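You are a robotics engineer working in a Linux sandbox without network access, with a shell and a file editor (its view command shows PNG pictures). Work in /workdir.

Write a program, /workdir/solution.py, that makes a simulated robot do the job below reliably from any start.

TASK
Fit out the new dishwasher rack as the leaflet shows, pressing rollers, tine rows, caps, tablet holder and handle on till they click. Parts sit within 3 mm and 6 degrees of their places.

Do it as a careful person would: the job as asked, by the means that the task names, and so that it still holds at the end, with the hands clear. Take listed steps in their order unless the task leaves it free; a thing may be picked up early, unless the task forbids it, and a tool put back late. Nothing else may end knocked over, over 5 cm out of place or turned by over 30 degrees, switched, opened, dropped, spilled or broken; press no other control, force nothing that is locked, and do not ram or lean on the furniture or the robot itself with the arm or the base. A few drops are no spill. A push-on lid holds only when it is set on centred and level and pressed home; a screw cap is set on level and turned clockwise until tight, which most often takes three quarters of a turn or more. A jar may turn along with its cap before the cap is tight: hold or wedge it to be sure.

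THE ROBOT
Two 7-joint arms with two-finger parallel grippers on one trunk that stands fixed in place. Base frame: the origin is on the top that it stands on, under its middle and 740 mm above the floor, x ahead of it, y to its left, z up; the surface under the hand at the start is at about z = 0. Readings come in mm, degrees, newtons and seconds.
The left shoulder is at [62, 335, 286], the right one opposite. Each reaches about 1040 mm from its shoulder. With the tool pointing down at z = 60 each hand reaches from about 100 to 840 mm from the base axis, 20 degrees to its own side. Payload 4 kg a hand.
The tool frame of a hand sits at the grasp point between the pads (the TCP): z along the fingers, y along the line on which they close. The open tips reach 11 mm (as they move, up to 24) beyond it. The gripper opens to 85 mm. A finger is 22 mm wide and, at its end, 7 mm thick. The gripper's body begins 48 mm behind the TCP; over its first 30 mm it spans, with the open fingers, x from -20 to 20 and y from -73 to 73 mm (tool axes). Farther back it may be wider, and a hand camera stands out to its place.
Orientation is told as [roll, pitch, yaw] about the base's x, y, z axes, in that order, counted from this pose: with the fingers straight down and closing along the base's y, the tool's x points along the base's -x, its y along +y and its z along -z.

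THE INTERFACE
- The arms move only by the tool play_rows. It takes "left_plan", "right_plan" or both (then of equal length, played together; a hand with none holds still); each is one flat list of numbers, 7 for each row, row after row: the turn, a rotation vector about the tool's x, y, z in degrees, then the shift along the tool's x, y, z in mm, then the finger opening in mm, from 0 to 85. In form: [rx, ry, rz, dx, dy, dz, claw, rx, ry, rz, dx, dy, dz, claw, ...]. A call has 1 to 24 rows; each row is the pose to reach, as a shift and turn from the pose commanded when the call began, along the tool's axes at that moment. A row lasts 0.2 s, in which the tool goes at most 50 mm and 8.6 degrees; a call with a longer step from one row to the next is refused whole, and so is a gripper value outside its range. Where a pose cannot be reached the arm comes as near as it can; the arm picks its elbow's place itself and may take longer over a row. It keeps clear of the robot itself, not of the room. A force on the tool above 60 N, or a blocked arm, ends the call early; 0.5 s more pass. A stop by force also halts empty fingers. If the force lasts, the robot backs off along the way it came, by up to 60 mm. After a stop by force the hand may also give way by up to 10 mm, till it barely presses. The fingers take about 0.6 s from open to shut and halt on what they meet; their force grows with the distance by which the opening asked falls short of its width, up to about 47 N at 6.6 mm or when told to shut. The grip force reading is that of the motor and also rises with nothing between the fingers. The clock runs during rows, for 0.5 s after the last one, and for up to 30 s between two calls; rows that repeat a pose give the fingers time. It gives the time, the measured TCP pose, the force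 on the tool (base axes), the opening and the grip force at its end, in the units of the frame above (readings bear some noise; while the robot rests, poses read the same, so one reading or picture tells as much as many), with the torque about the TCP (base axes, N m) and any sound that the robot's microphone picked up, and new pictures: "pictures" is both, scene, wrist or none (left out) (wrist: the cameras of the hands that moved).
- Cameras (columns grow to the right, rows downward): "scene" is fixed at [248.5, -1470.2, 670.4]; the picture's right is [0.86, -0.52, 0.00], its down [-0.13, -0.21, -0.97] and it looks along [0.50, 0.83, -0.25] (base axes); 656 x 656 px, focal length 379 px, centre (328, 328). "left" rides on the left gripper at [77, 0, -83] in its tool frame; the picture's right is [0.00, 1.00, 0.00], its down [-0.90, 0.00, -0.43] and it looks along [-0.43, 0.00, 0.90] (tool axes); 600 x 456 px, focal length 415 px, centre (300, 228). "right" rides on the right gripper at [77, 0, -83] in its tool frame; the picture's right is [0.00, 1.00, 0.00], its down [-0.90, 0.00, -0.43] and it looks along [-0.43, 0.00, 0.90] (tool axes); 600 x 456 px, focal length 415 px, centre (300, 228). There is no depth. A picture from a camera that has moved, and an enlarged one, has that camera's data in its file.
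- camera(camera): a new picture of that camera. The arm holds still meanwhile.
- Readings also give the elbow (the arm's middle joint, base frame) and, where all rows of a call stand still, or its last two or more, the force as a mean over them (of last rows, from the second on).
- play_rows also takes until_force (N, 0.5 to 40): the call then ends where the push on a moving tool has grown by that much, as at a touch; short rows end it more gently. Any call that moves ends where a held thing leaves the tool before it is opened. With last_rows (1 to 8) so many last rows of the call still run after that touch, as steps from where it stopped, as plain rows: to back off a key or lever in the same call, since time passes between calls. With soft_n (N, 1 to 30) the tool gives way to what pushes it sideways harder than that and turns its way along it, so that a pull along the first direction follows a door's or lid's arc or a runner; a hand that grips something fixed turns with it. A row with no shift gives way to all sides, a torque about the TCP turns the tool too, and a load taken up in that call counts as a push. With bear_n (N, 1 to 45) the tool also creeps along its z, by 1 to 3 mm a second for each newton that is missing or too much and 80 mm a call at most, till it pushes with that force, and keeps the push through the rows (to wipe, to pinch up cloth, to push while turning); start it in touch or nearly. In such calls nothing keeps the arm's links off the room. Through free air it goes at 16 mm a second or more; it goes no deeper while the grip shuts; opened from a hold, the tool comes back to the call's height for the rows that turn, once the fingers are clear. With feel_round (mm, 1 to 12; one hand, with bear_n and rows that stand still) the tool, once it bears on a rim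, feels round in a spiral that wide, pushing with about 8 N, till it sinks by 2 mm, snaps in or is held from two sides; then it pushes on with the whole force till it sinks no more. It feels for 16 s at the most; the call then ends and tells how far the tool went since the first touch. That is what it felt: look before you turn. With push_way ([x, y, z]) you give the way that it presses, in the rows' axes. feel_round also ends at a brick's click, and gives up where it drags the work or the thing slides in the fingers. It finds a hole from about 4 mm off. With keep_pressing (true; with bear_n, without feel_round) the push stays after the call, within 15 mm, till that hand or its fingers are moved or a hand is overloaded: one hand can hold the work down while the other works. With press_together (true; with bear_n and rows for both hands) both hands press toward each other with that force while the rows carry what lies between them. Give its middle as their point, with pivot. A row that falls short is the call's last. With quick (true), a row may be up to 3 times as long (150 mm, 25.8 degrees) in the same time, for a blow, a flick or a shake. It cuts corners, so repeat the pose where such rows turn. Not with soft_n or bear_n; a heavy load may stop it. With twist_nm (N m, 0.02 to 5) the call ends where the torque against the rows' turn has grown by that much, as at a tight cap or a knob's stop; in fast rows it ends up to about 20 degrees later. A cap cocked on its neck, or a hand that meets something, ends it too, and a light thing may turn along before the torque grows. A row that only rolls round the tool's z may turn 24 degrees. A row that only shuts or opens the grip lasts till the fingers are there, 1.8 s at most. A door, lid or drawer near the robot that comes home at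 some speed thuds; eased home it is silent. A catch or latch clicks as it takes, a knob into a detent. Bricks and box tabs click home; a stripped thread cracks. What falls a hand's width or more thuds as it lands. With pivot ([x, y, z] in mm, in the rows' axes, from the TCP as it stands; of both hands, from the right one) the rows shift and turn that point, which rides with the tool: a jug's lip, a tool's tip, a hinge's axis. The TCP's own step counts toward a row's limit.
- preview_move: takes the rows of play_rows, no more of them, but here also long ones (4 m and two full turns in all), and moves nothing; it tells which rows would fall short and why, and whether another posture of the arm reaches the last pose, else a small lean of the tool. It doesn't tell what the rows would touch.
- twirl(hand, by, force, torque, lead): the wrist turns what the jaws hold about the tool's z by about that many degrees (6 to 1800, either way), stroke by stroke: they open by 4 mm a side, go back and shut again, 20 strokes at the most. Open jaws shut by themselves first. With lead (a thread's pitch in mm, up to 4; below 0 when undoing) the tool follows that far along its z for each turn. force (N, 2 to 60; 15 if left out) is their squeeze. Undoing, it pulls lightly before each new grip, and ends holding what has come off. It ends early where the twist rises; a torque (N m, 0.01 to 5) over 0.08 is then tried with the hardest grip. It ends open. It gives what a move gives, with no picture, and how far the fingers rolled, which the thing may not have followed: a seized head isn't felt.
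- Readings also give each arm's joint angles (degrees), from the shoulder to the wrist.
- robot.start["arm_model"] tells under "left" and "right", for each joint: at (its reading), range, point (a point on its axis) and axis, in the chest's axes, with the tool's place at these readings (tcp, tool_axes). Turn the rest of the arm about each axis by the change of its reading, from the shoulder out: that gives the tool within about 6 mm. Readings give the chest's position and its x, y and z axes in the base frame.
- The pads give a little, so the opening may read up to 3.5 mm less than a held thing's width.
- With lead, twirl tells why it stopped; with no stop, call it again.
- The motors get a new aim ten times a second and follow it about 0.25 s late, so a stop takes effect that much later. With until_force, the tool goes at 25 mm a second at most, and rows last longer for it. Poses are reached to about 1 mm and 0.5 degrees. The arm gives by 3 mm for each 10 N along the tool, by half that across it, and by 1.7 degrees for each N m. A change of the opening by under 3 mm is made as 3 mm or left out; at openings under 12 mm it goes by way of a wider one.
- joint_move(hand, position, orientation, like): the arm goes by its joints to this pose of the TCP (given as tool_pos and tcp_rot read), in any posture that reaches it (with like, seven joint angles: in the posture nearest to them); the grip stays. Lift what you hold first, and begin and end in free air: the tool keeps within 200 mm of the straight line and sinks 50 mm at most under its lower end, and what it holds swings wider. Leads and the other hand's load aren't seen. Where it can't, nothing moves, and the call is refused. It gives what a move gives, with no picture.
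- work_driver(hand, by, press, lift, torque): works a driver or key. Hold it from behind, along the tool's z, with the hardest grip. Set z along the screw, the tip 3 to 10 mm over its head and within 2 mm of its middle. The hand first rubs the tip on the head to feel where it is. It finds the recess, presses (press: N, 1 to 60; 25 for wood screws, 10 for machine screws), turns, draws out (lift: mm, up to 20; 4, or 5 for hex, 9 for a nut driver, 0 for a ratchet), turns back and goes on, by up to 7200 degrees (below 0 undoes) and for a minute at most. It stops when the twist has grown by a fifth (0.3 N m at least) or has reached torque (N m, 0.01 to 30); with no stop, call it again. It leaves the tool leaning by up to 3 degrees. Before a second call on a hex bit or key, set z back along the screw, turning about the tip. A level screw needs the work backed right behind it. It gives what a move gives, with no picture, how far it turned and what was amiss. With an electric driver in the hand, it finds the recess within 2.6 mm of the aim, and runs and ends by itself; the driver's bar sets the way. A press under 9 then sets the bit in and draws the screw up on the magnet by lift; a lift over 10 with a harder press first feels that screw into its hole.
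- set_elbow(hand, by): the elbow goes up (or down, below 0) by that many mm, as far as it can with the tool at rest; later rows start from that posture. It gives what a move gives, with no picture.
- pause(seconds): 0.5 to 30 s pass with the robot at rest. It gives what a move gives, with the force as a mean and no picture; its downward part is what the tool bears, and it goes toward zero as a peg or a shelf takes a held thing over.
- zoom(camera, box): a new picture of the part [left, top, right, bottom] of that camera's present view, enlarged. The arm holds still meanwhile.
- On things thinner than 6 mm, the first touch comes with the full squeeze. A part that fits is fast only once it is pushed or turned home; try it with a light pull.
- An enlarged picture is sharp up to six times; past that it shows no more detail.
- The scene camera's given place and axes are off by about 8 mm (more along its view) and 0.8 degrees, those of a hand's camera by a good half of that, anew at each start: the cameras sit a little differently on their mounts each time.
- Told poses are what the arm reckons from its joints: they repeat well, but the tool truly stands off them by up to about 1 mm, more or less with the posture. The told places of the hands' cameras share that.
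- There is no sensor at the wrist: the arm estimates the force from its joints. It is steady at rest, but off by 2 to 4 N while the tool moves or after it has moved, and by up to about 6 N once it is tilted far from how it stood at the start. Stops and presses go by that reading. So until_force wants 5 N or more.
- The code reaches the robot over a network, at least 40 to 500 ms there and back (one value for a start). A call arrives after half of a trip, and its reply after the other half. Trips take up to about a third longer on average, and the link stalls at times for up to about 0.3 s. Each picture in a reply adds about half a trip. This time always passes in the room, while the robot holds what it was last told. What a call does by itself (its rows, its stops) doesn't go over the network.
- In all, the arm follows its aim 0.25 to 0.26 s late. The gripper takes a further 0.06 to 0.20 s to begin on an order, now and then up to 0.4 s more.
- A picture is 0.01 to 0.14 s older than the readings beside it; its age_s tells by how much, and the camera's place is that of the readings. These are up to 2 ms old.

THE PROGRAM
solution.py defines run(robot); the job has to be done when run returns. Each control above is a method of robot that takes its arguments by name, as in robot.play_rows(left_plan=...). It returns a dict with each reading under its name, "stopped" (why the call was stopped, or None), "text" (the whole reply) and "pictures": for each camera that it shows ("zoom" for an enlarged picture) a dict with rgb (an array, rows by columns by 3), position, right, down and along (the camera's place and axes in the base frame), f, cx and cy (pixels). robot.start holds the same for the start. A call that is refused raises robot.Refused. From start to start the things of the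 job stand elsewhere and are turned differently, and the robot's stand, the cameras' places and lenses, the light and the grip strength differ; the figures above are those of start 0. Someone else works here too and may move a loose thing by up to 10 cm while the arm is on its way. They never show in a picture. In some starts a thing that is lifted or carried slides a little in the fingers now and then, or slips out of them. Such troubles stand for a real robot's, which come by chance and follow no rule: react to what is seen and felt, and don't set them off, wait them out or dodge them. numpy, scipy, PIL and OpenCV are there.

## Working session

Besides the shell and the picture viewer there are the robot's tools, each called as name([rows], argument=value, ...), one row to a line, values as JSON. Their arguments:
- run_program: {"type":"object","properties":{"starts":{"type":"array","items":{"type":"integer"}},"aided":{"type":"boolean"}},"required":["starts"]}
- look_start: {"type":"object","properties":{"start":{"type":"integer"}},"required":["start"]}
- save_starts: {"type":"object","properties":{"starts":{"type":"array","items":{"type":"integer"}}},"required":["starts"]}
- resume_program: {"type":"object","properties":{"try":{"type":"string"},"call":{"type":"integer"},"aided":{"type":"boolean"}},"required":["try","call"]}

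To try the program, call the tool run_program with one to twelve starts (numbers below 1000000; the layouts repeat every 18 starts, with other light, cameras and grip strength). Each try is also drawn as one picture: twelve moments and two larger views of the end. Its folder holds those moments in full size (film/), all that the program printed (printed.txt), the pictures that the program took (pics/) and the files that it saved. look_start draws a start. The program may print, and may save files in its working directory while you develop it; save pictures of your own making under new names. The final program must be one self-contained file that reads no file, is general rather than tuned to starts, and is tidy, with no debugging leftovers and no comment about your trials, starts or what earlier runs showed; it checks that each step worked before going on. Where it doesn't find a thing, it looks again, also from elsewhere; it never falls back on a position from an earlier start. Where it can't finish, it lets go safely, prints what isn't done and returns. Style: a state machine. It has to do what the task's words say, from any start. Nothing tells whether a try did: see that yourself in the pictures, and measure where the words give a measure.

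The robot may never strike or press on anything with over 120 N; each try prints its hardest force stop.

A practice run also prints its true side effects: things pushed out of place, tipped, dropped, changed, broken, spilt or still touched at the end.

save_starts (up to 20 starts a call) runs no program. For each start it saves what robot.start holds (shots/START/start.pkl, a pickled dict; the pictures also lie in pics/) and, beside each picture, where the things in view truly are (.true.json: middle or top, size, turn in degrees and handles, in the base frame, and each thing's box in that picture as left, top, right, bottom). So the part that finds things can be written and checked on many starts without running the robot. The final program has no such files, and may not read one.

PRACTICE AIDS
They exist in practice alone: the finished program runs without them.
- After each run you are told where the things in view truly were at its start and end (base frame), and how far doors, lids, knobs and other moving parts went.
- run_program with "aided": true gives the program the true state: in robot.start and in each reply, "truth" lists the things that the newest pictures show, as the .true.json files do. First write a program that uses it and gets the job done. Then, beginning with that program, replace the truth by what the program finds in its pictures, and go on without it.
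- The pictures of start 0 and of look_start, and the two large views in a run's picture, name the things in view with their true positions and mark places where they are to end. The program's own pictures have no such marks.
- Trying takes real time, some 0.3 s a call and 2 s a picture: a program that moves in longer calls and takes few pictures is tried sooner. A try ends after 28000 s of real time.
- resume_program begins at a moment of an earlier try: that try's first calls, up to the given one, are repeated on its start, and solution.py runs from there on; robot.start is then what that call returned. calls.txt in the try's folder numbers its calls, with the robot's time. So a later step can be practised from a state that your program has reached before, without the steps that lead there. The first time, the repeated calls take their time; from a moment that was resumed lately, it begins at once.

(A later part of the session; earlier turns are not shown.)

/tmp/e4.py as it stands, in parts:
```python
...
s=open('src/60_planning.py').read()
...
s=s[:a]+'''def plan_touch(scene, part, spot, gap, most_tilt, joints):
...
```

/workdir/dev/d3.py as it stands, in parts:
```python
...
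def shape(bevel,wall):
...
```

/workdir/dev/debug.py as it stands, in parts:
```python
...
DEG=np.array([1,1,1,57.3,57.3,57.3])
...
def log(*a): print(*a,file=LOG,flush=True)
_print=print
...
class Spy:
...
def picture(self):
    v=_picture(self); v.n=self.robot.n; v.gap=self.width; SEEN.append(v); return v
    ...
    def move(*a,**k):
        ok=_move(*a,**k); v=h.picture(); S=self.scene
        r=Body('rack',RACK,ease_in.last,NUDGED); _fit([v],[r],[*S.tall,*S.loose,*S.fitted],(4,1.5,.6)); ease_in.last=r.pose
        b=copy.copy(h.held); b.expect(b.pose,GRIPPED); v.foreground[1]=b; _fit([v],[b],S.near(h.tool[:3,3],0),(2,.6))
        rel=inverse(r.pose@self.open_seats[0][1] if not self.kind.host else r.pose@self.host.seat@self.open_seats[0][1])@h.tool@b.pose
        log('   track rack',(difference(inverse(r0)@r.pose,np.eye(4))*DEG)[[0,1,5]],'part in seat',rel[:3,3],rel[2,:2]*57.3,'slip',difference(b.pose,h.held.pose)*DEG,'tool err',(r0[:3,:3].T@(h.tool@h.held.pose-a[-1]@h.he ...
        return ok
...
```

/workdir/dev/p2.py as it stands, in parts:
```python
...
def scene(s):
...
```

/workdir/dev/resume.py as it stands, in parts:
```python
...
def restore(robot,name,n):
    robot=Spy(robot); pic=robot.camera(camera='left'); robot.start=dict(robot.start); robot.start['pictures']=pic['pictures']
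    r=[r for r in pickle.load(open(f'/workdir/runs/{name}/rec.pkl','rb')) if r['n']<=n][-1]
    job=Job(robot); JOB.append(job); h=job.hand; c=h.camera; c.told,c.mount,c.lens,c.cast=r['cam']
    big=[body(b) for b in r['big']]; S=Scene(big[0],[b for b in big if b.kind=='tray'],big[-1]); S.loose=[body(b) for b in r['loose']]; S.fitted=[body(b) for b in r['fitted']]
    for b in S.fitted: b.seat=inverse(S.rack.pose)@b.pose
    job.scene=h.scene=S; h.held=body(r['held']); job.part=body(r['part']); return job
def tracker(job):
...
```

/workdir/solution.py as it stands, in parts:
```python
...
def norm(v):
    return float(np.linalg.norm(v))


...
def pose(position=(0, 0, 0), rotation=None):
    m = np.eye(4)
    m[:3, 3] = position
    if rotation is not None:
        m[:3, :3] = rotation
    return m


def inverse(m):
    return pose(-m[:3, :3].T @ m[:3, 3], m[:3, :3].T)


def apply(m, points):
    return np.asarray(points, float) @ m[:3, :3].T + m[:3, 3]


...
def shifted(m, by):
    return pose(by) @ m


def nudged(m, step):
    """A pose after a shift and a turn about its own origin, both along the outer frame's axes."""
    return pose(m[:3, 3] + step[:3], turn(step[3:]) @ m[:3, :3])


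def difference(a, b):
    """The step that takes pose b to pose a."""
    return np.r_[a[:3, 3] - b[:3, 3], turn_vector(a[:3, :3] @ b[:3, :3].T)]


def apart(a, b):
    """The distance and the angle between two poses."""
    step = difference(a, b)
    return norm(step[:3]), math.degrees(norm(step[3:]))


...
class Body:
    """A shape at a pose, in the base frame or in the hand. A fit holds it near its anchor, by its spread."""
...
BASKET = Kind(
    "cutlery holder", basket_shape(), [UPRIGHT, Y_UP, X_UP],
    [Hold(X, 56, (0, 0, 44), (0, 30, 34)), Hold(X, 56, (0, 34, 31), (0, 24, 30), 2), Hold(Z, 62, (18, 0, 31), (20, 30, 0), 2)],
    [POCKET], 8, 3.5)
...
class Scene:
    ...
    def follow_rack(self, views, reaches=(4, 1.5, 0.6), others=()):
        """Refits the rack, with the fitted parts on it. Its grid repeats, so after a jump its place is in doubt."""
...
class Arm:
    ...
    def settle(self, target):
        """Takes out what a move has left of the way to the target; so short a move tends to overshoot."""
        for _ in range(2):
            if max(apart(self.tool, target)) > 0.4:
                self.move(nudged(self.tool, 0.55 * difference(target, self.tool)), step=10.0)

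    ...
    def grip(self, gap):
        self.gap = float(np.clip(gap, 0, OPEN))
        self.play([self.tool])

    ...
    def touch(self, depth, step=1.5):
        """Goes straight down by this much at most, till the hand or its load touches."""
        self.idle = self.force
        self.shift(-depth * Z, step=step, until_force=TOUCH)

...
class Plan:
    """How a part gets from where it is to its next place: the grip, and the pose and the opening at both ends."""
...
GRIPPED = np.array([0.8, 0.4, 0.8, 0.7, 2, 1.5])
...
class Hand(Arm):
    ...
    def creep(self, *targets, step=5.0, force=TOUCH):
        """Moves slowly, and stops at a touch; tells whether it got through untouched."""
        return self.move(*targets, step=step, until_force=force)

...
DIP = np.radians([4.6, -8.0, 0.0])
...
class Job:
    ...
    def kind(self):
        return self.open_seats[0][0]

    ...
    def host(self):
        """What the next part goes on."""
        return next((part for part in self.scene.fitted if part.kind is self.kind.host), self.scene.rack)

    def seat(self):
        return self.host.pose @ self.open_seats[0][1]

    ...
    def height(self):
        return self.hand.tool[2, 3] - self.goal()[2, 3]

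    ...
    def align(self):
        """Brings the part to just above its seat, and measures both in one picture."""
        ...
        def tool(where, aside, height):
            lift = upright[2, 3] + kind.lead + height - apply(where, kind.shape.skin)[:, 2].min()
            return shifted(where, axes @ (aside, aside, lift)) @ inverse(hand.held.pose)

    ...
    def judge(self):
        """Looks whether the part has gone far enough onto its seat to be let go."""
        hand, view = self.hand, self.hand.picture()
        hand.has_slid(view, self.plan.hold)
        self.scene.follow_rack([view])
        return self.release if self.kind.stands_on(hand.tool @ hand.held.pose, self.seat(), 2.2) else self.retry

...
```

resume_program(try="038_start102", call=87, aided=true)

```text
start 102: the program ran to its end; ended at 217 s after 12 calls; force stops 0; side effects: rk basket is still touched; picture: runs/039_start102/film.png
truly, at the start (base frame, mm): wire rack frame middle [530.0, 338.0, 44.0], turned 115.0 degrees; cutlery holder middle [663.0, 529.0, 35.0], turned 45.0 degrees; cutlery divider middle [722.0, 589.0, 45.0], turned 45.0 degrees; tine row middle [391.0, -19.0, 30.0], turned 47.0 degrees; tine row middle [353.0, 17.0, 30.0], turned 47.0 degrees; tine row middle [119.0, 173.0, 9.0], turned 40.0 degrees; tine row middle [319.0, 59.0, 12.0], turned -144.0 degrees; rack handle middle [245.0, 114.0, 13.0], turned 42.0 degrees; roller clip middle [764.0, 410.0, 21.0], turned 45.0 degrees; roller clip middle [802.0, 449.0, 21.0], turned 45.0 degrees; roller clip middle [841.0, 488.0, 21.0], turned 45.0 degrees; roller clip middle [901.0, 558.0, 21.0], turned 120.0 degrees; prong cap middle [483.0, 93.0, 11.0], turned -50.0 degrees; prong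 cap middle [415.0, 132.0, 11.0], turned 108.0 degrees; prong cap middle [373.0, 134.0, 11.0], turned 0.0 degrees; prong cap middle [308.0, 235.0, 11.0], turned 123.0 degrees
truly, at the end (base frame, mm): wire rack frame middle [530.0, 338.0, 44.0], turned 115.0 degrees; cutlery holder middle [462.0, 401.0, 52.0], turned -65.0 degrees; tine row middle [391.0, -19.0, 30.0], turned 47.0 degrees; tine row middle [353.0, 17.0, 30.0], turned 47.0 degrees; tine row middle [119.0, 173.0, 9.0], turned 40.0 degrees; tine row middle [319.0, 59.0, 12.0], turned -144.0 degrees; rack handle middle [245.0, 114.0, 13.0], turned 42.0 degrees; roller clip middle [841.0, 488.0, 21.0], turned 45.0 degrees; roller clip middle [901.0, 558.0, 21.0], turned 120.0 degrees; leaflet middle [251.0, 571.0, 133.0], turned 44.0 degrees; parts tray middle [756.0, 538.0, 6.0], turned 45.0 degrees; parts tray middle [327.0, 82.0, 6.0], turned 47.0 degrees
0 rack [-0.1  0.2  0. ] in seat [ 2.9  2.8 11.5] [-7.8 -5.1] slip [-0.1  0.2  0.  -0.2  0.   0. ] by tool [ 3.   3.  11.2] [-7.9 -5.1] F [ 1.  -0.   1.7] 56.0
1 rack [-0.1  0.   0. ] in seat [ 1.8  2.2 11.3] [-7.8 -5.1] slip [-0.   0.2 -0.  -0.2  0.  -0. ] by tool [ 2.   2.3 11.1] [-7.9 -5. ] F [ 0.8 -0.3  1.8] 56.0
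2 rack [-0.1 -0.   0. ] in seat [ 0.9  1.6 12.6] [-7.9 -5.1] slip [-0.1  0.1  0.  -0.2  0.  -0. ] by tool [ 1.   1.6 12.2] [-7.9 -5. ] F [1.1 0.7 1.3] 56.0
3 rack [-0.1 -0.   0. ] in seat [ 1.1  0.3 11. ] [-8.2 -5.1] slip [-0.  -0.1  0.   0.1  0.  -0. ] by tool [ 1.   0.3 10.7] [-7.9 -5. ] F [0.  1.  0.5] 56.0
4 rack [0.1 0.  0. ] in seat [-0.2 -0.2 11.1] [-8.  -5.1] slip [-0.1  0.1 -0.  -0.1 -0.  -0. ] by tool [ 0.1 -0.1 10.6] [-7.9 -5. ] F [1.1 0.8 0.1] 56.0
5 rack [ 0.1 -0.1  0. ] in seat [-1.6 -0.2 12.2] [-8.4 -5.7] slip [-0.1  0.2  0.  -0.2 -0.  -0. ] by tool [-1.1 -0.3 11.9] [-8.3 -5.5] F [2.4 2.4 1.1] 56.0
```

```bash
cd /workdir && cat > dev/y1.py <<'E'
def run(robot):
    job=restore(robot,'038_start102',80); h=job.hand; h.gap=52; job.open_seats=[s for s in job.open_seats if s[0] is BASKET]
    track=tracker(job); track('0'); A=job.scene.rack.pose[:3,:3]; t0=h.tool.copy()
    for step,d in ((.5,3),(.5,4.3),(1.5,2),(1.5,3),(1.5,4.3),(1.5,4.3)):
        h.move(shifted(t0,A@(-d,-d,.5)),step=step); track((step,d))
        h.move(t0,step=.5); track('back')
E
cat src/*.py dev/debug.py dev/resume.py dev/y1.py > solution.py
```

```text
(no output)
```

resume_program(try="038_start102", call=87, aided=true)

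```text
start 102: the program ran to its end; ended at 244 s after 26 calls; force stops 0; side effects: rk basket is still touched; picture: runs/040_start102/film.png
truly, at the start (base frame, mm): wire rack frame middle [530.0, 338.0, 44.0], turned 115.0 degrees; cutlery holder middle [663.0, 529.0, 35.0], turned 45.0 degrees; cutlery divider middle [722.0, 589.0, 45.0], turned 45.0 degrees; tine row middle [391.0, -19.0, 30.0], turned 47.0 degrees; tine row middle [353.0, 17.0, 30.0], turned 47.0 degrees; tine row middle [119.0, 173.0, 9.0], turned 40.0 degrees; tine row middle [319.0, 59.0, 12.0], turned -144.0 degrees; rack handle middle [245.0, 114.0, 13.0], turned 42.0 degrees; roller clip middle [764.0, 410.0, 21.0], turned 45.0 degrees; roller clip middle [802.0, 449.0, 21.0], turned 45.0 degrees; roller clip middle [841.0, 488.0, 21.0], turned 45.0 degrees; roller clip middle [901.0, 558.0, 21.0], turned 120.0 degrees; prong cap middle [483.0, 93.0, 11.0], turned -50.0 degrees; prong cap middle [415.0, 132.0, 11.0], turned 108.0 degrees; prong cap middle [373.0, 134.0, 11.0], turned 0.0 degrees; prong cap middle [308.0, 235.0, 11.0], turned 123.0 degrees
truly, at the end (base frame, mm): wire rack frame middle [531.0, 338.0, 44.0], turned 115.0 degrees; cutlery holder middle [458.0, 403.0, 52.0], turned -65.0 degrees; tine row middle [391.0, -19.0, 30.0], turned 47.0 degrees; tine row middle [353.0, 17.0, 30.0], turned 47.0 degrees; tine row middle [119.0, 173.0, 9.0], turned 40.0 degrees; tine row middle [319.0, 59.0, 12.0], turned -144.0 degrees; rack handle middle [245.0, 114.0, 13.0], turned 42.0 degrees; roller clip middle [841.0, 488.0, 21.0], turned 45.0 degrees; roller clip middle [901.0, 558.0, 21.0], turned 120.0 degrees; leaflet middle [251.0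, 571.0, 133.0], turned 44.0 degrees; parts tray middle [756.0, 538.0, 6.0], turned 45.0 degrees; parts tray middle [327.0, 82.0, 6.0], turned 47.0 degrees
0 rack [-0.1  0.2  0. ] in seat [ 2.9  2.8 11.5] [-7.8 -5.1] slip [-0.1  0.2  0.  -0.2  0.   0. ] by tool [ 3.   3.  11.2] [-7.9 -5.1] F [ 1.  -0.   1.7] 56.0
(0.5, 3) rack [-0.   0.1  0. ] in seat [-0.4 -0.  11.7] [-7.9 -5.2] slip [-0.   0.1  0.  -0.1  0.  -0. ] by tool [-0.3  0.1 11.5] [-7.9 -5.1] F [ 1.3  2.  -0.3] 56.0
back rack [-0.1  0.   0.1] in seat [ 2.9  2.8 12.3] [-7.9 -5.1] slip [-0.1  0.2  0.  -0.2  0.   0. ] by tool [ 3.   2.9 11.8] [-7.9 -5. ] F [ 0.9  0.  -0.2] 56.0
(0.5, 4.3) rack [-0.1 -0.1  0. ] in seat [-1.2 -0.4 12.2] [-8.  -5.4] slip [-0.2  0.2 -0.  -0.2 -0.1 -0.1] by tool [-1.  -0.6 11.7] [-8.  -5.2] F [1.5 2.6 0.9] 56.0
back rack [0.1 0.1 0. ] in seat [ 2.   2.2 12. ] [-7.9 -5.1] slip [-0.1  0.2  0.1 -0.2 -0.   0. ] by tool [ 2.3  2.3 11.6] [-7.9 -5. ] F [0.5 0.3 0. ] 56.0
(1.5, 2) rack [-0.  -0.1  0. ] in seat [ 0.9  1.4 11.4] [-8.  -5.2] slip [-0.1  0.1  0.  -0.2 -0.  -0. ] by tool [ 1.1  1.3 11.2] [-7.9 -5. ] F [ 1.2  0.7 -0.3] 56.0
back rack [0.  0.1 0.1] in seat [ 2.7  2.2 11.5] [-7.9 -5.2] slip [-0.1  0.2  0.  -0.3 -0.   0. ] by tool [ 3.   2.3 10.9] [-7.9 -5. ] F [0.3 0.7 0.3] 56.0
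(1.5, 3) rack [ 0.1  0.  -0. ] in seat [-0.2  0.5 11.9] [-8.1 -5.2] slip [-0.   0.   0.  -0.1  0.  -0. ] by tool [ 0.   0.5 11.4] [-7.9 -5.1] F [ 1.8  1.4 -0.2] 56.0
back rack [-0.   0.   0.1] in seat [ 3.1  2.3 11.9] [-7.9 -5.2] slip [-0.1  0.2  0.  -0.3 -0.   0. ] by tool [ 3.3  2.5 11.5] [-7.9 -5. ] F [ 0.5 -0.5 -0.2] 56.0
(1.5, 4.3) rack [-0.  -0.1  0. ] in seat [-1.5 -0.5 12.9] [-8.1 -5.6] slip [-0.1  0.3 -0.  -0.4 -0.1 -0. ] by tool [-1.2 -0.6 12.4] [-8.2 -5.4] F [2.4 3.2 0. ] 56.0
back rack [-0.2  0.1  0.1] in seat [ 2.5  2.5 11.5] [-7.7 -5.1] slip [-0.1  0.2 -0.  -0.2 -0.  -0. ] by tool [ 2.6  2.7 11. ] [-7.6 -4.9] F [ 0.3  0.3 -0.6] 56.0
(1.5, 4.3) rack [-0.  -0.1  0. ] in seat [-1.5 -0.6 11.7] [-8.2 -5.5] slip [-0.1  0.2 -0.  -0.3 -0.1 -0.1] by tool [-1.2 -0.6 11.4] [-8.1 -5.3] F [ 1.4  1.6 -1.1] 56.0
back rack [-0.1  0.   0.1] in seat [ 2.8  2.5 12.2] [-8.1 -5.4] slip [-0.1  0.2  0.1 -0.2 -0.   0. ] by tool [ 2.9  2.6 11.8] [-8.  -5.2] F [1.  0.7 0.1] 56.0
```

```bash
cd /workdir && cat > dev/y1.py <<'E'
def run(robot):
    job=restore(robot,'038_start102',80); h=job.hand; h.gap=52; job.open_seats=[s for s in job.open_seats if s[0] is BASKET]
    track=tracker(job); track('0'); kind=BASKET
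    def tool(dip, aside, height):
        axes=job.scene.rack.pose[:3,:3]
        upright=min((job.seat()@s for s in kind.spins),key=lambda p:apart(p,h.tool@h.held.pose)[1])
        where = nudged(upright, np.r_[0, 0, 0, dip*axes @ DIP])
        lift = upright[2, 3] + kind.lead + height - apply(where, kind.shape.skin)[:, 2].min()
        return shifted(where, axes @ (aside, aside, lift)) @ inverse(h.held.pose)
    for k in range(8):
        h.move(tool(1,-1.3,-4),step=1.5); track(k)
        job.scene.follow_rack([h.picture()])
        h.move(tool(1,2.5,-4),step=1.5); track('back')
E
cat src/*.py dev/debug.py dev/resume.py dev/y1.py > solution.py
```

```text
(no output)
```

resume_program(try="038_start102", call=87, aided=true)

```text
start 102: the program ran to its end; ended at 247 s after 42 calls; force stops 0; side effects: rk basket is still touched; picture: runs/041_start102/film.png
truly, at the start (base frame, mm): wire rack frame middle [530.0, 338.0, 44.0], turned 115.0 degrees; cutlery holder middle [663.0, 529.0, 35.0], turned 45.0 degrees; cutlery divider middle [722.0, 589.0, 45.0], turned 45.0 degrees; tine row middle [391.0, -19.0, 30.0], turned 47.0 degrees; tine row middle [353.0, 17.0, 30.0], turned 47.0 degrees; tine row middle [119.0, 173.0, 9.0], turned 40.0 degrees; tine row middle [319.0, 59.0, 12.0], turned -144.0 degrees; rack handle middle [245.0, 114.0, 13.0], turned 42.0 degrees; roller clip middle [764.0, 410.0, 21.0], turned 45.0 degrees; roller clip middle [802.0, 449.0, 21.0], turned 45.0 degrees; roller clip middle [841.0, 488.0, 21.0], turned 45.0 degrees; roller clip middle [901.0, 558.0, 21.0], turned 120.0 degrees; prong cap middle [483.0, 93.0, 11.0], turned -50.0 degrees; prong cap middle [415.0, 132.0, 11.0], turned 108.0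 degrees; prong cap middle [373.0, 134.0, 11.0], turned 0.0 degrees; prong cap middle [308.0, 235.0, 11.0], turned 123.0 degrees
truly, at the end (base frame, mm): wire rack frame middle [542.0, 336.0, 44.0], turned 118.0 degrees; cutlery holder middle [470.0, 400.0, 57.0], turned -63.0 degrees; tine row middle [391.0, -19.0, 30.0], turned 47.0 degrees; tine row middle [353.0, 17.0, 30.0], turned 47.0 degrees; tine row middle [119.0, 173.0, 9.0], turned 40.0 degrees; tine row middle [319.0, 59.0, 12.0], turned -144.0 degrees; rack handle middle [245.0, 114.0, 13.0], turned 42.0 degrees; roller clip middle [841.0, 488.0, 21.0], turned 45.0 degrees; roller clip middle [901.0, 558.0, 21.0], turned 120.0 degrees; leaflet middle [251.0, 571.0, 133.0], turned 44.0 degrees; parts tray middle [756.0, 538.0, 6.0], turned 45.0 degrees; parts tray middle [327.0, 82.0, 6.0], turned 47.0 degrees
 [-8.1 -4.8] slip [-0.1  0.2 -0.  -0.3 -0.  -0. ] by tool [-1.2 -0.5 11.8] [-8.2 -4.7] F [ 1.9  1.1 -0.3] 56.0
back rack [-0.1  0.2  0.1] in seat [ 2.5  0.1 12. ] [-8.7 -4.3] slip [ 0.  -0.4  0.   0.4  0.  -0. ] by tool [ 2.   0.4 11.7] [-8.1 -4.2] F [-0.8 -0.3 -0.4] 56.0
1 rack [ 0.   0.2 -0. ] in seat [-0.6 -0.1 11.4] [-8.1 -4.8] slip [-0.1 -0.   0.   0.   0.  -0. ] by tool [-0.5  0.1 11.2] [-7.8 -4.7] F [ 0.2  0.  -0.6] 56.0
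back rack [0.1 0.  0. ] in seat [ 1.7  2.1 12.4] [-7.8 -4.8] slip [-0.1  0.2  0.  -0.3  0.   0. ] by tool [ 2.1  2.2 12. ] [-7.8 -4.7] F [ 1.  -0.4  0.2] 56.0
2 rack [-0.1 -0.   0. ] in seat [-0.7 -0.5 12.9] [-8.6 -4.8] slip [-0.1  0.1  0.  -0.2 -0.  -0.1] by tool [-0.6 -0.5 12.5] [-8.5 -4.7] F [2.2 2.1 0.5] 56.0
back rack [ 0.  -0.1  0. ] in seat [ 2.1  1.7 12.1] [-8.1 -4.5] slip [-0.1  0.1  0.  -0.2  0.   0. ] by tool [ 2.4  1.7 11.6] [-8.  -4.4] F [-0.1  0.7  0.7] 56.0
3 rack [-0.1 -0.1 -0. ] in seat [-1.1 -0.3 11.4] [-8.  -5.2] slip [-0.2  0.2  0.  -0.3 -0.1 -0.1] by tool [-0.8 -0.5 10.9] [-7.9 -4.9] F [3.1 1.4 0.8] 56.0
back rack [-0.8  0.1  0. ] in seat [ 2.   1.8 12.5] [-7.8 -4.3] slip [-0.1  0.2  0.  -0.2  0.  -0. ] by tool [ 1.5  1.9 12.1] [-7.7 -4.1] F [ 1.4  0.8 -0.3] 56.0
4 rack [-0.8  0.  -0. ] in seat [-1.1 -0.4 12. ] [-8.  -5.1] slip [-0.1  0.3 -0.  -0.4 -0.1 -0.1] by tool [-1.4 -0.5 11.7] [-8.  -4.9] F [2.3 1.7 0.1] 56.0
back rack [-0.7 -0.   0. ] in seat [ 3.5  1.6 12.2] [-9.  -4.5] slip [ 0.  -0.5  0.   0.5  0.  -0. ] by tool [ 2.4  1.7 11.7] [-8.1 -4.4] F [ 0.2  0.  -0.8] 56.0
5 rack [-0.7 -0.1 -0.1] in seat [-1.5 -0.2 12.7] [-8.2 -5.1] slip [-0.1  0.3  0.  -0.3 -0.  -0.1] by tool [-1.7 -0.4 12.2] [-8.1 -4.9] F [3.5 0.9 0. ] 56.0
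back rack [-4.5 -2.  -1. ] in seat [ 3.6  0.8 15.6] [-7.7 -3.6] slip [ 4.2  0.6 -4.2 -0.5  1.2  0.3] by tool [ 1.   1.7 10.9] [-7.7 -4.5] F [ 0.5 -0.4  0.7] 56.0
6 rack [-5.5 -5.9  1.2] in seat [ 3.2 -2.1 16.3] [-8. -4.] slip [ 4.3  0.2 -4.2 -0.1  1.   0.3] by tool [-2.2 -1.3 12.2] [-7.7 -4.7] F [ 1.4  1.5 -0.8] 56.0
back rack [-6.  -9.5  2.7] in seat [ 1.5 -1.8 16. ] [-8.2 -3.8] slip [ 4.1  0.3 -4.2 -0.3  0.9  0.3] by tool [-5.4 -2.4 11.6] [-8.1 -4.4] F [1.2 0.4 0.4] 56.0
7 rack [-5.7 -9.6  2.7] in seat [-2.7 -5.2 15.7] [-8.2 -3.3] slip [ 4.1  0.3 -4.2 -0.2  1.3  0.3] by tool [-9.1 -6.  11.5] [-8.1 -4.4] F [ 2.3  1.8 -0.3] 56.0
back rack [-5.8 -9.2  2.8] in seat [ 1.3 -2.7 16.9] [-8.2 -3.7] slip [ 4.3  0.3 -4.3 -0.2  1.   0.2] by tool [-5.5 -2.7 12.4] [-8.1 -4.4] F [ 0.5 -0.8 -0.4] 56.0
```

```bash
cd /workdir && cat > dev/y2.py <<'E'
def run(robot):
    job=restore(robot,NAME,CALL); h=job.hand; h.gap=52; job.open_seats=[s for s in job.open_seats if s[0] is BASKET]
    kind=BASKET; S=job.scene
    job.plan=Plan(0,kind.holds[0],inverse(h.held.pose),None,None,(64,64)); job.plan.is_seating=True
    job.target=inverse(S.rack.pose)@min((job.seat()@s for s in kind.spins),key=lambda p:apart(p,h.tool@h.held.pose)[1])
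    def ease(draw,share,start):
        hand, axes = h, S.rack.pose[:3, :3]
        upright = job.host.pose @ job.target
        tilted = nudged(upright, np.r_[0, 0, 0, share*axes @ DIP])
        def tool(where, aside, height):
            lift = upright[2, 3] + kind.lead + height - apply(where, kind.shape.skin)[:, 2].min()
            return shifted(where, axes @ (aside, aside, lift)) @ inverse(hand.held.pose)
        hand.move(tool(tilted, start, 4), step=8.0)
        hand.settle(tool(tilted, start, 4))
        if (hand.creep(tool(tilted, start, -4), step=1.5) and hand.move(tool(tilted, draw, -4), step=1.5)
                and hand.creep(tool(upright, draw, -4), step=3.0, force=12.0)):
            hand.move(tool(upright, 0, -4), step=3.0)
            for _ in range(2):
                if job.height() > 2:
                    hand.touch(job.height() + 3, max(1.5, kind.lead / 20))
    out={}
    for k in range(N):
        for opt in OPTS:
            r0=S.rack.pose.copy(); p0=h.held.pose.copy()
            ease(*opt); ok=job.judge()==job.release
            moved=norm((S.rack.pose@job.target-r0@job.target)[:2,3])
            out.setdefault(opt,[]).append('%s%.0f'%('' if ok else 'F',moved)); log(opt,ok,moved,difference(h.held.pose,p0)*DEG)
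            if ok:
                part=job.host.pose@job.target; h.held=None; h.grip(64); t=part@job.plan.grip; h.move(t,step=3); h.settle(t); h.grip(52)
                h.held=Body(kind,kind.shape,inverse(job.plan.grip),GRIPPED,True)
            h.move(shifted(h.tool,18*Z),step=3); job.align()
    for o in out: _print(o,' '.join(out[o]))
NAME,CALL,N='038_start102',80,14
OPTS=[(-1.3,1,2.5),(-.5,1,2.5),(0,1,2.5),(0,0,0)]
E
cat src/*.py dev/debug.py dev/resume.py dev/y2.py > solution.py
```

```text
(no output)
```

resume_program(try="038_start102", call=79, aided=true)

```text
start 102: the program ran to its end; ended at 1402 s after 880 calls; force stops 0; side effects: rk basket is still touched; picture: runs/042_start102/film.png
truly, at the start (base frame, mm): wire rack frame middle [530.0, 338.0, 44.0], turned 115.0 degrees; cutlery holder middle [663.0, 529.0, 35.0], turned 45.0 degrees; cutlery divider middle [722.0, 589.0, 45.0], turned 45.0 degrees; tine row middle [391.0, -19.0, 30.0], turned 47.0 degrees; tine row middle [353.0, 17.0, 30.0], turned 47.0 degrees; tine row middle [119.0, 173.0, 9.0], turned 40.0 degrees; tine row middle [319.0, 59.0, 12.0], turned -144.0 degrees; rack handle middle [245.0, 114.0, 13.0], turned 42.0 degrees; roller clip middle [764.0, 410.0, 21.0], turned 45.0 degrees; roller clip middle [802.0, 449.0, 21.0], turned 45.0 degrees; roller clip middle [841.0, 488.0, 21.0], turned 45.0 degrees; roller clip middle [901.0, 558.0, 21.0], turned 120.0 degrees; prong cap middle [483.0, 93.0, 11.0], turned -50.0 degrees; prong cap middle [415.0, 132.0, 11.0], turned 108.0 degrees; prong cap middle [373.0, 134.0, 11.0], turned 0.0 degrees; prong cap middle [308.0, 235.0, 11.0], turned 123.0 degrees
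truly, at the end (base frame, mm): wire rack frame middle [569.0, 339.0, 44.0], turned 118.0 degrees; cutlery holder middle [492.0, 403.0, 57.0], turned -62.0 degrees; tine row middle [391.0, -19.0, 30.0], turned 47.0 degrees; tine row middle [353.0, 17.0, 30.0], turned 47.0 degrees; tine row middle [119.0, 173.0, 9.0], turned 40.0 degrees; tine row middle [319.0, 59.0, 12.0], turned -144.0 degrees; rack handle middle [245.0, 114.0, 13.0], turned 42.0 degrees; roller clip middle [841.0, 488.0, 21.0], turned 45.0 degrees; roller clip middle [901.0, 558.0, 21.0], turned 120.0 degrees; leaflet middle [251.0, 571.0, 133.0], turned 44.0 degrees; parts tray middle [756.0, 538.0, 6.0], turned 45.0 degrees; parts tray middle [327.0, 82.0, 6.0], turned 47.0 degrees
(-1.3, 1, 2.5) F5 F6 F6 1 F8 2 1 1 0 1 1 2 1 1
(-0.5, 1, 2.5) 0 0 0 0 0 0 0 0 F0 0 0 0 1 0
(0, 1, 2.5) 0 0 0 0 0 0 0 0 1 0 0 0 0 0
(0, 0, 0) 0 0 0 0 0 0 0 0 0 0 0 0 0 0
```

```bash
cd /workdir && for s in 101 103 62; do grep "== ease_in" runs/038_start$s/log.txt; done; sed -i "s/^NAME,CALL,N=.*/NAME,CALL,N='038_start101',51,10/" dev/y2.py; cat src/*.py dev/debug.py dev/resume.py dev/y2.py > solution.py
```

```text
== ease_in  #51 t=147 cpu=34
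== ease_in  #49 t=138 cpu=36
== ease_in  #49 t=135 cpu=33
```

resume_program(try="038_start101", call=50, aided=true)

```text
start 101: the program ran to its end; ended at 954 s after 584 calls; force stops 0; side effects: rk basket is still touched; picture: runs/043_start101/film.png
truly, at the start (base frame, mm): wire rack frame middle [535.0, 329.0, 44.0], turned 142.0 degrees; cutlery holder middle [645.0, 532.0, 35.0], turned 40.0 degrees; cutlery divider middle [710.0, 585.0, 45.0], turned 40.0 degrees; tine row middle [371.0, -10.0, 30.0], turned 45.0 degrees; tine row middle [334.0, 26.0, 30.0], turned 45.0 degrees; tine row middle [298.0, 63.0, 30.0], turned 45.0 degrees; tine row middle [261.0, 100.0, 30.0], turned 45.0 degrees; rack handle middle [324.0, 297.0, 9.0], turned -25.0 degrees; roller clip middle [734.0, 404.0, 21.0], turned 40.0 degrees; roller clip middle [776.0, 439.0, 21.0], turned 40.0 degrees; roller clip middle [818.0, 474.0, 21.0], turned 40.0 degrees; roller clip middle [989.0, 564.0, 9.0], turned -176.0 degrees; prong cap middle [421.0, 131.0, 11.0], turned -81.0 degrees; prong cap middle [414.0, 110.0, 14.0], turned 45.0 degrees; prong cap middle [267.0, 235.0, 11.0], turned -91.0 degrees; prong cap middle [490.0, 71.0, 11.0], turned 142.0 degrees
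truly, at the end (base frame, mm): wire rack frame middle [549.0, 330.0, 44.0], turned 142.0 degrees; cutlery holder middle [454.0, 358.0, 57.0], turned 142.0 degrees; cutlery divider middle [710.0, 585.0, 45.0], turned 40.0 degrees; tine row middle [371.0, -10.0, 30.0], turned 45.0 degrees; tine row middle [334.0, 26.0, 30.0], turned 45.0 degrees; tine row middle [298.0, 63.0, 30.0], turned 45.0 degrees; tine row middle [261.0, 100.0, 30.0], turned 45.0 degrees; rack handle middle [324.0, 297.0, 9.0], turned -25.0 degrees; roller clip middle [734.0, 404.0, 21.0], turned 40.0 degrees; roller clip middle [776.0, 439.0, 21.0], turned 40.0 degrees; roller clip middle [818.0, 474.0, 21.0], turned 40.0 degrees; roller clip middle [989.0, 564.0, 9.0], turned -176.0 degrees; tablet holder middle [757.0, 626.0, 18.0], turned -17.0 degrees; leaflet middle [285.0, 555.0, 133.0], turned 46.0 degrees; parts tray middle [311.0, 92.0, 6.0], turned 45.0 degrees; parts tray middle [739.0, 531.0, 6.0], turned 40.0 degrees
(-1.3, 1, 2.5) F4 F0 F1 F1 1 3 1 2 1 2
(-0.5, 1, 2.5) F0 F0 F0 F0 0 0 0 0 0 0
(0, 1, 2.5) F0 F0 F0 F0 0 0 0 0 0 0
(0, 0, 0) F0 F0 F0 F0 0 0 0 0 0 0
```

```bash
cd /workdir && cut -c1-170 runs/043_start101/log.txt | sed -n 1,75p; grep -n "^(" runs/043_start101/log.txt | head -24
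```

```text
    #1 camera
    #2 play  n=5 p[445.7 353.9  98.1] F[1.  1.9 0.1] w55.9/20 
    #3 play  n=2 p[446.1 353.5  98.2] F[1.1 1.5 0.3] w55.9/19 
    #4 play  n=2 p[445.8 353.3  97.3] F[ 1.6  0.2 -0.6] w55.9/20 
    #5 play {'until_force': 7.0} n=7 p[445.  353.4  89.2] F[ 1.6 -0.7  0.3] w55.9/20 
    #6 play  n=6 p[450.8 354.2  89.1] F[-0.6 -0.2  0.8] w55.9/20 
    #7 play {'until_force': 12.0} n=11 p[442.7 356.6  86.7] F[2.8 2.8 6.8] w55.9/21 
    #8 play  n=3 p[441.4 355.9  86. ] F[ 5.9  3.  10.7] w55.9/21 
    #9 play {'until_force': 7.0} n=8 p[442.7 354.9  84.1] F[ 1.1  1.  -1.9] w56.7/20 {'stopped': "stopped in row 5 (left hand): the force on the tool changed by as much a
    #10 play {'until_force': 7.0} n=7 p[443.1 354.9  83.4] F[ 0.5  1.7 -0.5] w56.7/20 {'stopped': "stopped in row 4 (left hand): the force on the tool changed by as much 
    #11 camera
      fit held cutlery holder sup 0.74 n87 d[ 1.5  0.1 -1.9 -0.1  1.2  0.2] at[ 1.2  0.1 35.1] 
      fit follow rack sup 0.85 n362 d[ 4.1  1.3  1.1 -0.  -0.2  0. ] at[539.  331.   45.1] 
(-1.3, 1, 2.5) False 4.267718023298931 [ 1.5  0.1 -1.9 -0.1  1.2  0.2]
    #12 play  n=7 p[442.4 355.  101.2] F[ 1.3 -0.4 -1.3] w56.7/20 
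    #13 play {'until_force': 7.0} n=3 p[442.8 356.6  93. ] F[ 0.2 -1.5  1.8] w56.7/20 
    #14 camera
      fit held cutlery holder sup 0.86 n86 d[ 0.5  0.5 -1.9 -0.5  0.9  0.3] at[ 0.4  0.3 35. ] 
      fit follow rack sup 0.83 n387 d[ 0.   0.2  1.  -0.1 -0.2  0. ] at[539.1 331.2  45. ] 
    #15 play  n=5 p[449.6 354.   95.2] F[ 0.9  0.6 -2.4] w56.7/20 
    #16 play  n=2 p[449.6 354.1  95.5] F[ 0.9  0.7 -2.4] w56.7/20 
    #17 play  n=2 p[449.2 354.4  96.1] F[ 1.3  0.2 -1.5] w56.7/20 
    #18 play {'until_force': 7.0} n=7 p[448.8 354.6  87.4] F[ 2.1  2.3 -0.5] w56.7/19 
    #19 play  n=5 p[453.7 355.1  87.6] F[ 0.2  0.6 -0.5] w56.7/20 
    #20 play {'until_force': 12.0} n=10 p[443.6 356.3  83.7] F[ 0.7 -0.6  5. ] w56.7/20 
    #21 play  n=3 p[443.7 356.1  83.6] F[ 2.   0.2 10.1] w56.7/20 
    #22 play {'until_force': 7.0} n=8 p[442.9 355.7  82.1] F[-0.3  0.2 -0.8] w57.2/21 {'stopped': "stopped in row 5 (left hand): the force on the tool changed by as much 
    #23 play {'until_force': 7.0} n=7 p[442.2 355.2  81.6] F[ 1.2  0.4 -0.7] w57.2/22 {'stopped': "stopped in row 5 (left hand): the force on the tool changed by as much 
    #24 camera
      fit held cutlery holder sup 0.69 n76 d[ 0.2  0.4 -3.6 -0.1  0.2 -0.2] at[ 0.5  0.4 33.3] 
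      fit follow rack sup 0.81 n354 d[ 0.  -0.2  0.8 -0.1 -0.1  0. ] at[539.2 331.   44.8] 
(-0.5, 1, 2.5) False 0.2444452128714775 [-0.3 -0.1 -1.7  0.4 -0.7 -0.5]
    #25 play  n=7 p[441.7 355.6  99.4] F[ 1.  -1.2 -0.9] w57.2/21 
    #26 play {'until_force': 7.0} n=3 p[443.  356.2  90.8] F[-0.2 -0.2  1.2] w57.2/22 
    #27 camera
      fit held cutlery holder sup 0.73 n85 d[ 0.7  0.3 -2.9 -0.3  0.8  0.2] at[ 0.6  0.2 34. ] 
      fit follow rack sup 0.85 n375 d[-0.1 -0.   1.  -0.1 -0.2  0. ] at[539.1 331.   45. ] 
    #28 play  n=5 p[448.9 353.9  94.4] F[ 0.8 -1.  -0.6] w57.2/22 
    #29 play  n=2 p[448.8 354.1  94.7] F[ 0.8 -1.1 -0.6] w57.2/21 
    #30 play {'until_force': 7.0} n=7 p[449.3 354.6  86.6] F[ 1.4 -0.5 -0.7] w57.2/21 
    #31 play  n=4 p[452.5 354.8  86.2] F[1.6 1.  0.6] w57.2/22 
    #32 play {'until_force': 12.0} n=11 p[443.  355.8  81.5] F[ 1.4 -1.7  4.1] w57.2/21 
    #33 play  n=2 p[442.7 355.7  81.5] F[ 1.2 -1.7  5.3] w57.2/22 
    #34 play {'until_force': 7.0} n=7 p[442.3 355.8  81.4] F[ 0.6 -0.7  1.2] w57.2/22 {'stopped': "stopped in row 3 (left hand): the force on the tool changed by as much 
    #35 play {'until_force': 7.0} n=7 p[442.4 355.8  81.4] F[ 0.7 -1.   0.5] w57.2/21 {'stopped': "stopped in row 4 (left hand): the force on the tool changed by as much 
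    #36 camera
      fit held cutlery holder sup 0.73 n80 d[ 0.6  0.7 -2.9 -0.6  1.1  0.1] at[ 0.4  0.4 34.1] 
      fit follow rack sup 0.80 n349 d[-0.2 -0.1  0.8 -0.1 -0.1 -0. ] at[538.9 330.9  44.8] 
(0, 1, 2.5) False 0.18914131468027523 [-0.1  0.4  0.1 -0.3  0.3 -0.1]
    #37 play  n=7 p[442.6 356.3  99.2] F[ 0.6 -0.5 -1.2] w57.2/22 
    #38 play {'until_force': 7.0} n=3 p[441.6 355.6  91.8] F[0.7 0.5 1.2] w57.2/21 
    #39 camera
      fit held cutlery holder sup 0.75 n85 d[ 0.6  0.4 -3.  -0.4  0.9  0.2] at[ 0.5  0.2 34. ] 
      fit follow rack sup 0.83 n375 d[ 0.   0.   1.  -0.1 -0.2  0. ] at[538.9 331.   45. ] 
    #40 play  n=2 p[441.8 356.5  87.8] F[0.6 0.6 0.3] w57.2/21 
    #41 play  n=2 p[441.7 355.3  87.6] F[1.2 1.6 0.7] w57.2/21 
    #42 play  n=2 p[441.7 356.5  87.5] F[0.9 1.1 0.9] w57.2/22 
    #43 play {'until_force': 7.0} n=7 p[443.1 355.9  81.7] F[0.5 0.  5.1] w57.2/22 
    #44 play  n=3 p[443.4 355.8  81.7] F[1.8 1.2 6.8] w57.2/22 
    #45 play {'until_force': 12.0} n=2 p[443.1 355.8  81.7] F[ 3.2  0.8 10.6] w57.2/21 
    #46 play  n=2 p[443.2 355.7  81.6] F[ 3.3  0.1 14.8] w57.2/22 
    #47 play {'until_force': 7.0} n=7 p[444.1 354.9  79.2] F[2.  0.2 0.6] w57.5/24 {'stopped': "stopped in row 5 (left hand): the force on the tool changed by as much as 
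    #48 play {'until_force': 7.0} n=6 p[444.6 354.9  78.9] F[2.3 0.2 1.7] w57.5/24 {'stopped': "stopped in row 5 (left hand): the force on the tool changed by as much as 
    #49 camera
      fit held cutlery holder sup 0.70 n93 d[ 0.3  0.4 -3.9 -0.4  0.5  0. ] at[ 0.4  0.2 33. ] 
      fit follow rack sup 0.81 n355 d[-0.3 -0.2  1.  -0.1 -0.1 -0. ] at[538.6 330.8  45. ] 
(0, 0, 0) False 0.36817238318376105 [-0.3  0.  -0.9 -0.  -0.4 -0.1]
    #50 play  n=7 p[444.4 355.   96.8] F[ 0.5  0.1 -0.8] w57.5/24 
    #51 play {'until_force': 7.0} n=3 p[441.6 356.1  91. ] F[ 0.9 -0.3  0.5] w57.5/24 
    #52 camera
      fit held cutlery holder sup 0.70 n92 d[ 0.1  0.4 -3.5 -0.3  0.2  0.3] at[ 0.4  0.3 33.4] 
      fit follow rack sup 0.82 n377 d[ 0.4  0.3  1.  -0.  -0.2  0. ] at[538.9 331.1  45. ] 
    #53 play  n=5 p[449.2 353.7  93.9] F[ 1.8  0.9 -0.3] w57.5/23 
    #54 play  n=2 p[449.3 354.7  94. ] F[ 2.2  1.1 -0.7] w57.5/23 
    #55 play  n=2 p[449.3 354.2  94.4] F[ 2.   1.3 -1.2] w57.5/24 
14:(-1.3, 1, 2.5) False 4.267718023298931 [ 1.5  0.1 -1.9 -0.1  1.2  0.2]
32:(-0.5, 1, 2.5) False 0.2444452128714775 [-0.3 -0.1 -1.7  0.4 -0.7 -0.5]
49:(0, 1, 2.5) False 0.18914131468027523 [-0.1  0.4  0.1 -0.3  0.3 -0.1]
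67:(0, 0, 0) False 0.36817238318376105 [-0.3  0.  -0.9 -0.  -0.4 -0.1]
85:(-1.3, 1, 2.5) False 0.18685578043467121 [ 0.9 -0.3 -0.5  0.2  0.5 -0.4]
103:(-0.5, 1, 2.5) False 0.4698523157710971 [-0.2  0.1 -0.  -0.  -0.   0. ]
121:(0, 1, 2.5) False 0.0959394301518114 [ 1.  -0.   0.   0.1  0.5  0.1]
139:(0, 0, 0) False 0.21848200382951366 [ 0.8 -0.   0.   0.1  0.4 -0. ]
157:(-1.3, 1, 2.5) False 0.5424236243909514 [ 0.9 -0.1 -0.   0.2  0.3 -0. ]
175:(-0.5, 1, 2.5) False 0.09150369266482924 [ 0.1  0.1 -0.1 -0.1  0.2  0.1]
193:(0, 1, 2.5) False 0.14592638055436682 [ 0.8 -0.4 -0.1  0.4  0.2 -0. ]
212:(0, 0, 0) False 0.27795768802925636 [ 0.1  1.1 -0.6 -1.1  0.2 -0.1]
228:(-1.3, 1, 2.5) False 0.5062061267480301 [ 0.1 -0.1 -0.1  0.1  0.1  0.1]
245:(-0.5, 1, 2.5) False 0.16622236898399867 [ 0.1 -0.2 -0.1  0.2  0.3  0. ]
263:(0, 1, 2.5) False 0.06667573451373979 [ 0.5  0.4 -0.7 -0.4  0.5 -0. ]
276:(0, 0, 0) False 0.11452604504249574 [ 0.3  0.1 -0.1 -0.1  0.2  0.1]
293:(-1.3, 1, 2.5) True 0.5769614331489092 [-0.3  0.1 -1.5 -0.1 -0.5  0. ]
315:(-0.5, 1, 2.5) True 0.2141016940283515 [-0.3 -0.1 -0.   0.1 -0.2 -0. ]
337:(0, 1, 2.5) True 0.27030190138261556 [ 3.7  0.4  5.6 -0.4  0.4 -0.1]
358:(0, 0, 0) True 0.41579968168356074 [-0.3 -0.1 -0.   0.1 -0.2 -0. ]
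379:(-1.3, 1, 2.5) True 2.9435199754180226 [-2.1  0.3 -1.6 -0.3 -0.5  0.2]
399:(-0.5, 1, 2.5) True 0.30773834783773646 [-0.3  0.  -0.1  0.  -0.1 -0.1]
421:(0, 1, 2.5) True 0.15336878215641192 [-0.2  0.1 -0.  -0.1 -0.2 -0.1]
443:(0, 0, 0) True 0.04176548961103952 [-0.3 -0.  -0.1  0.1 -0.3 -0. ]
```

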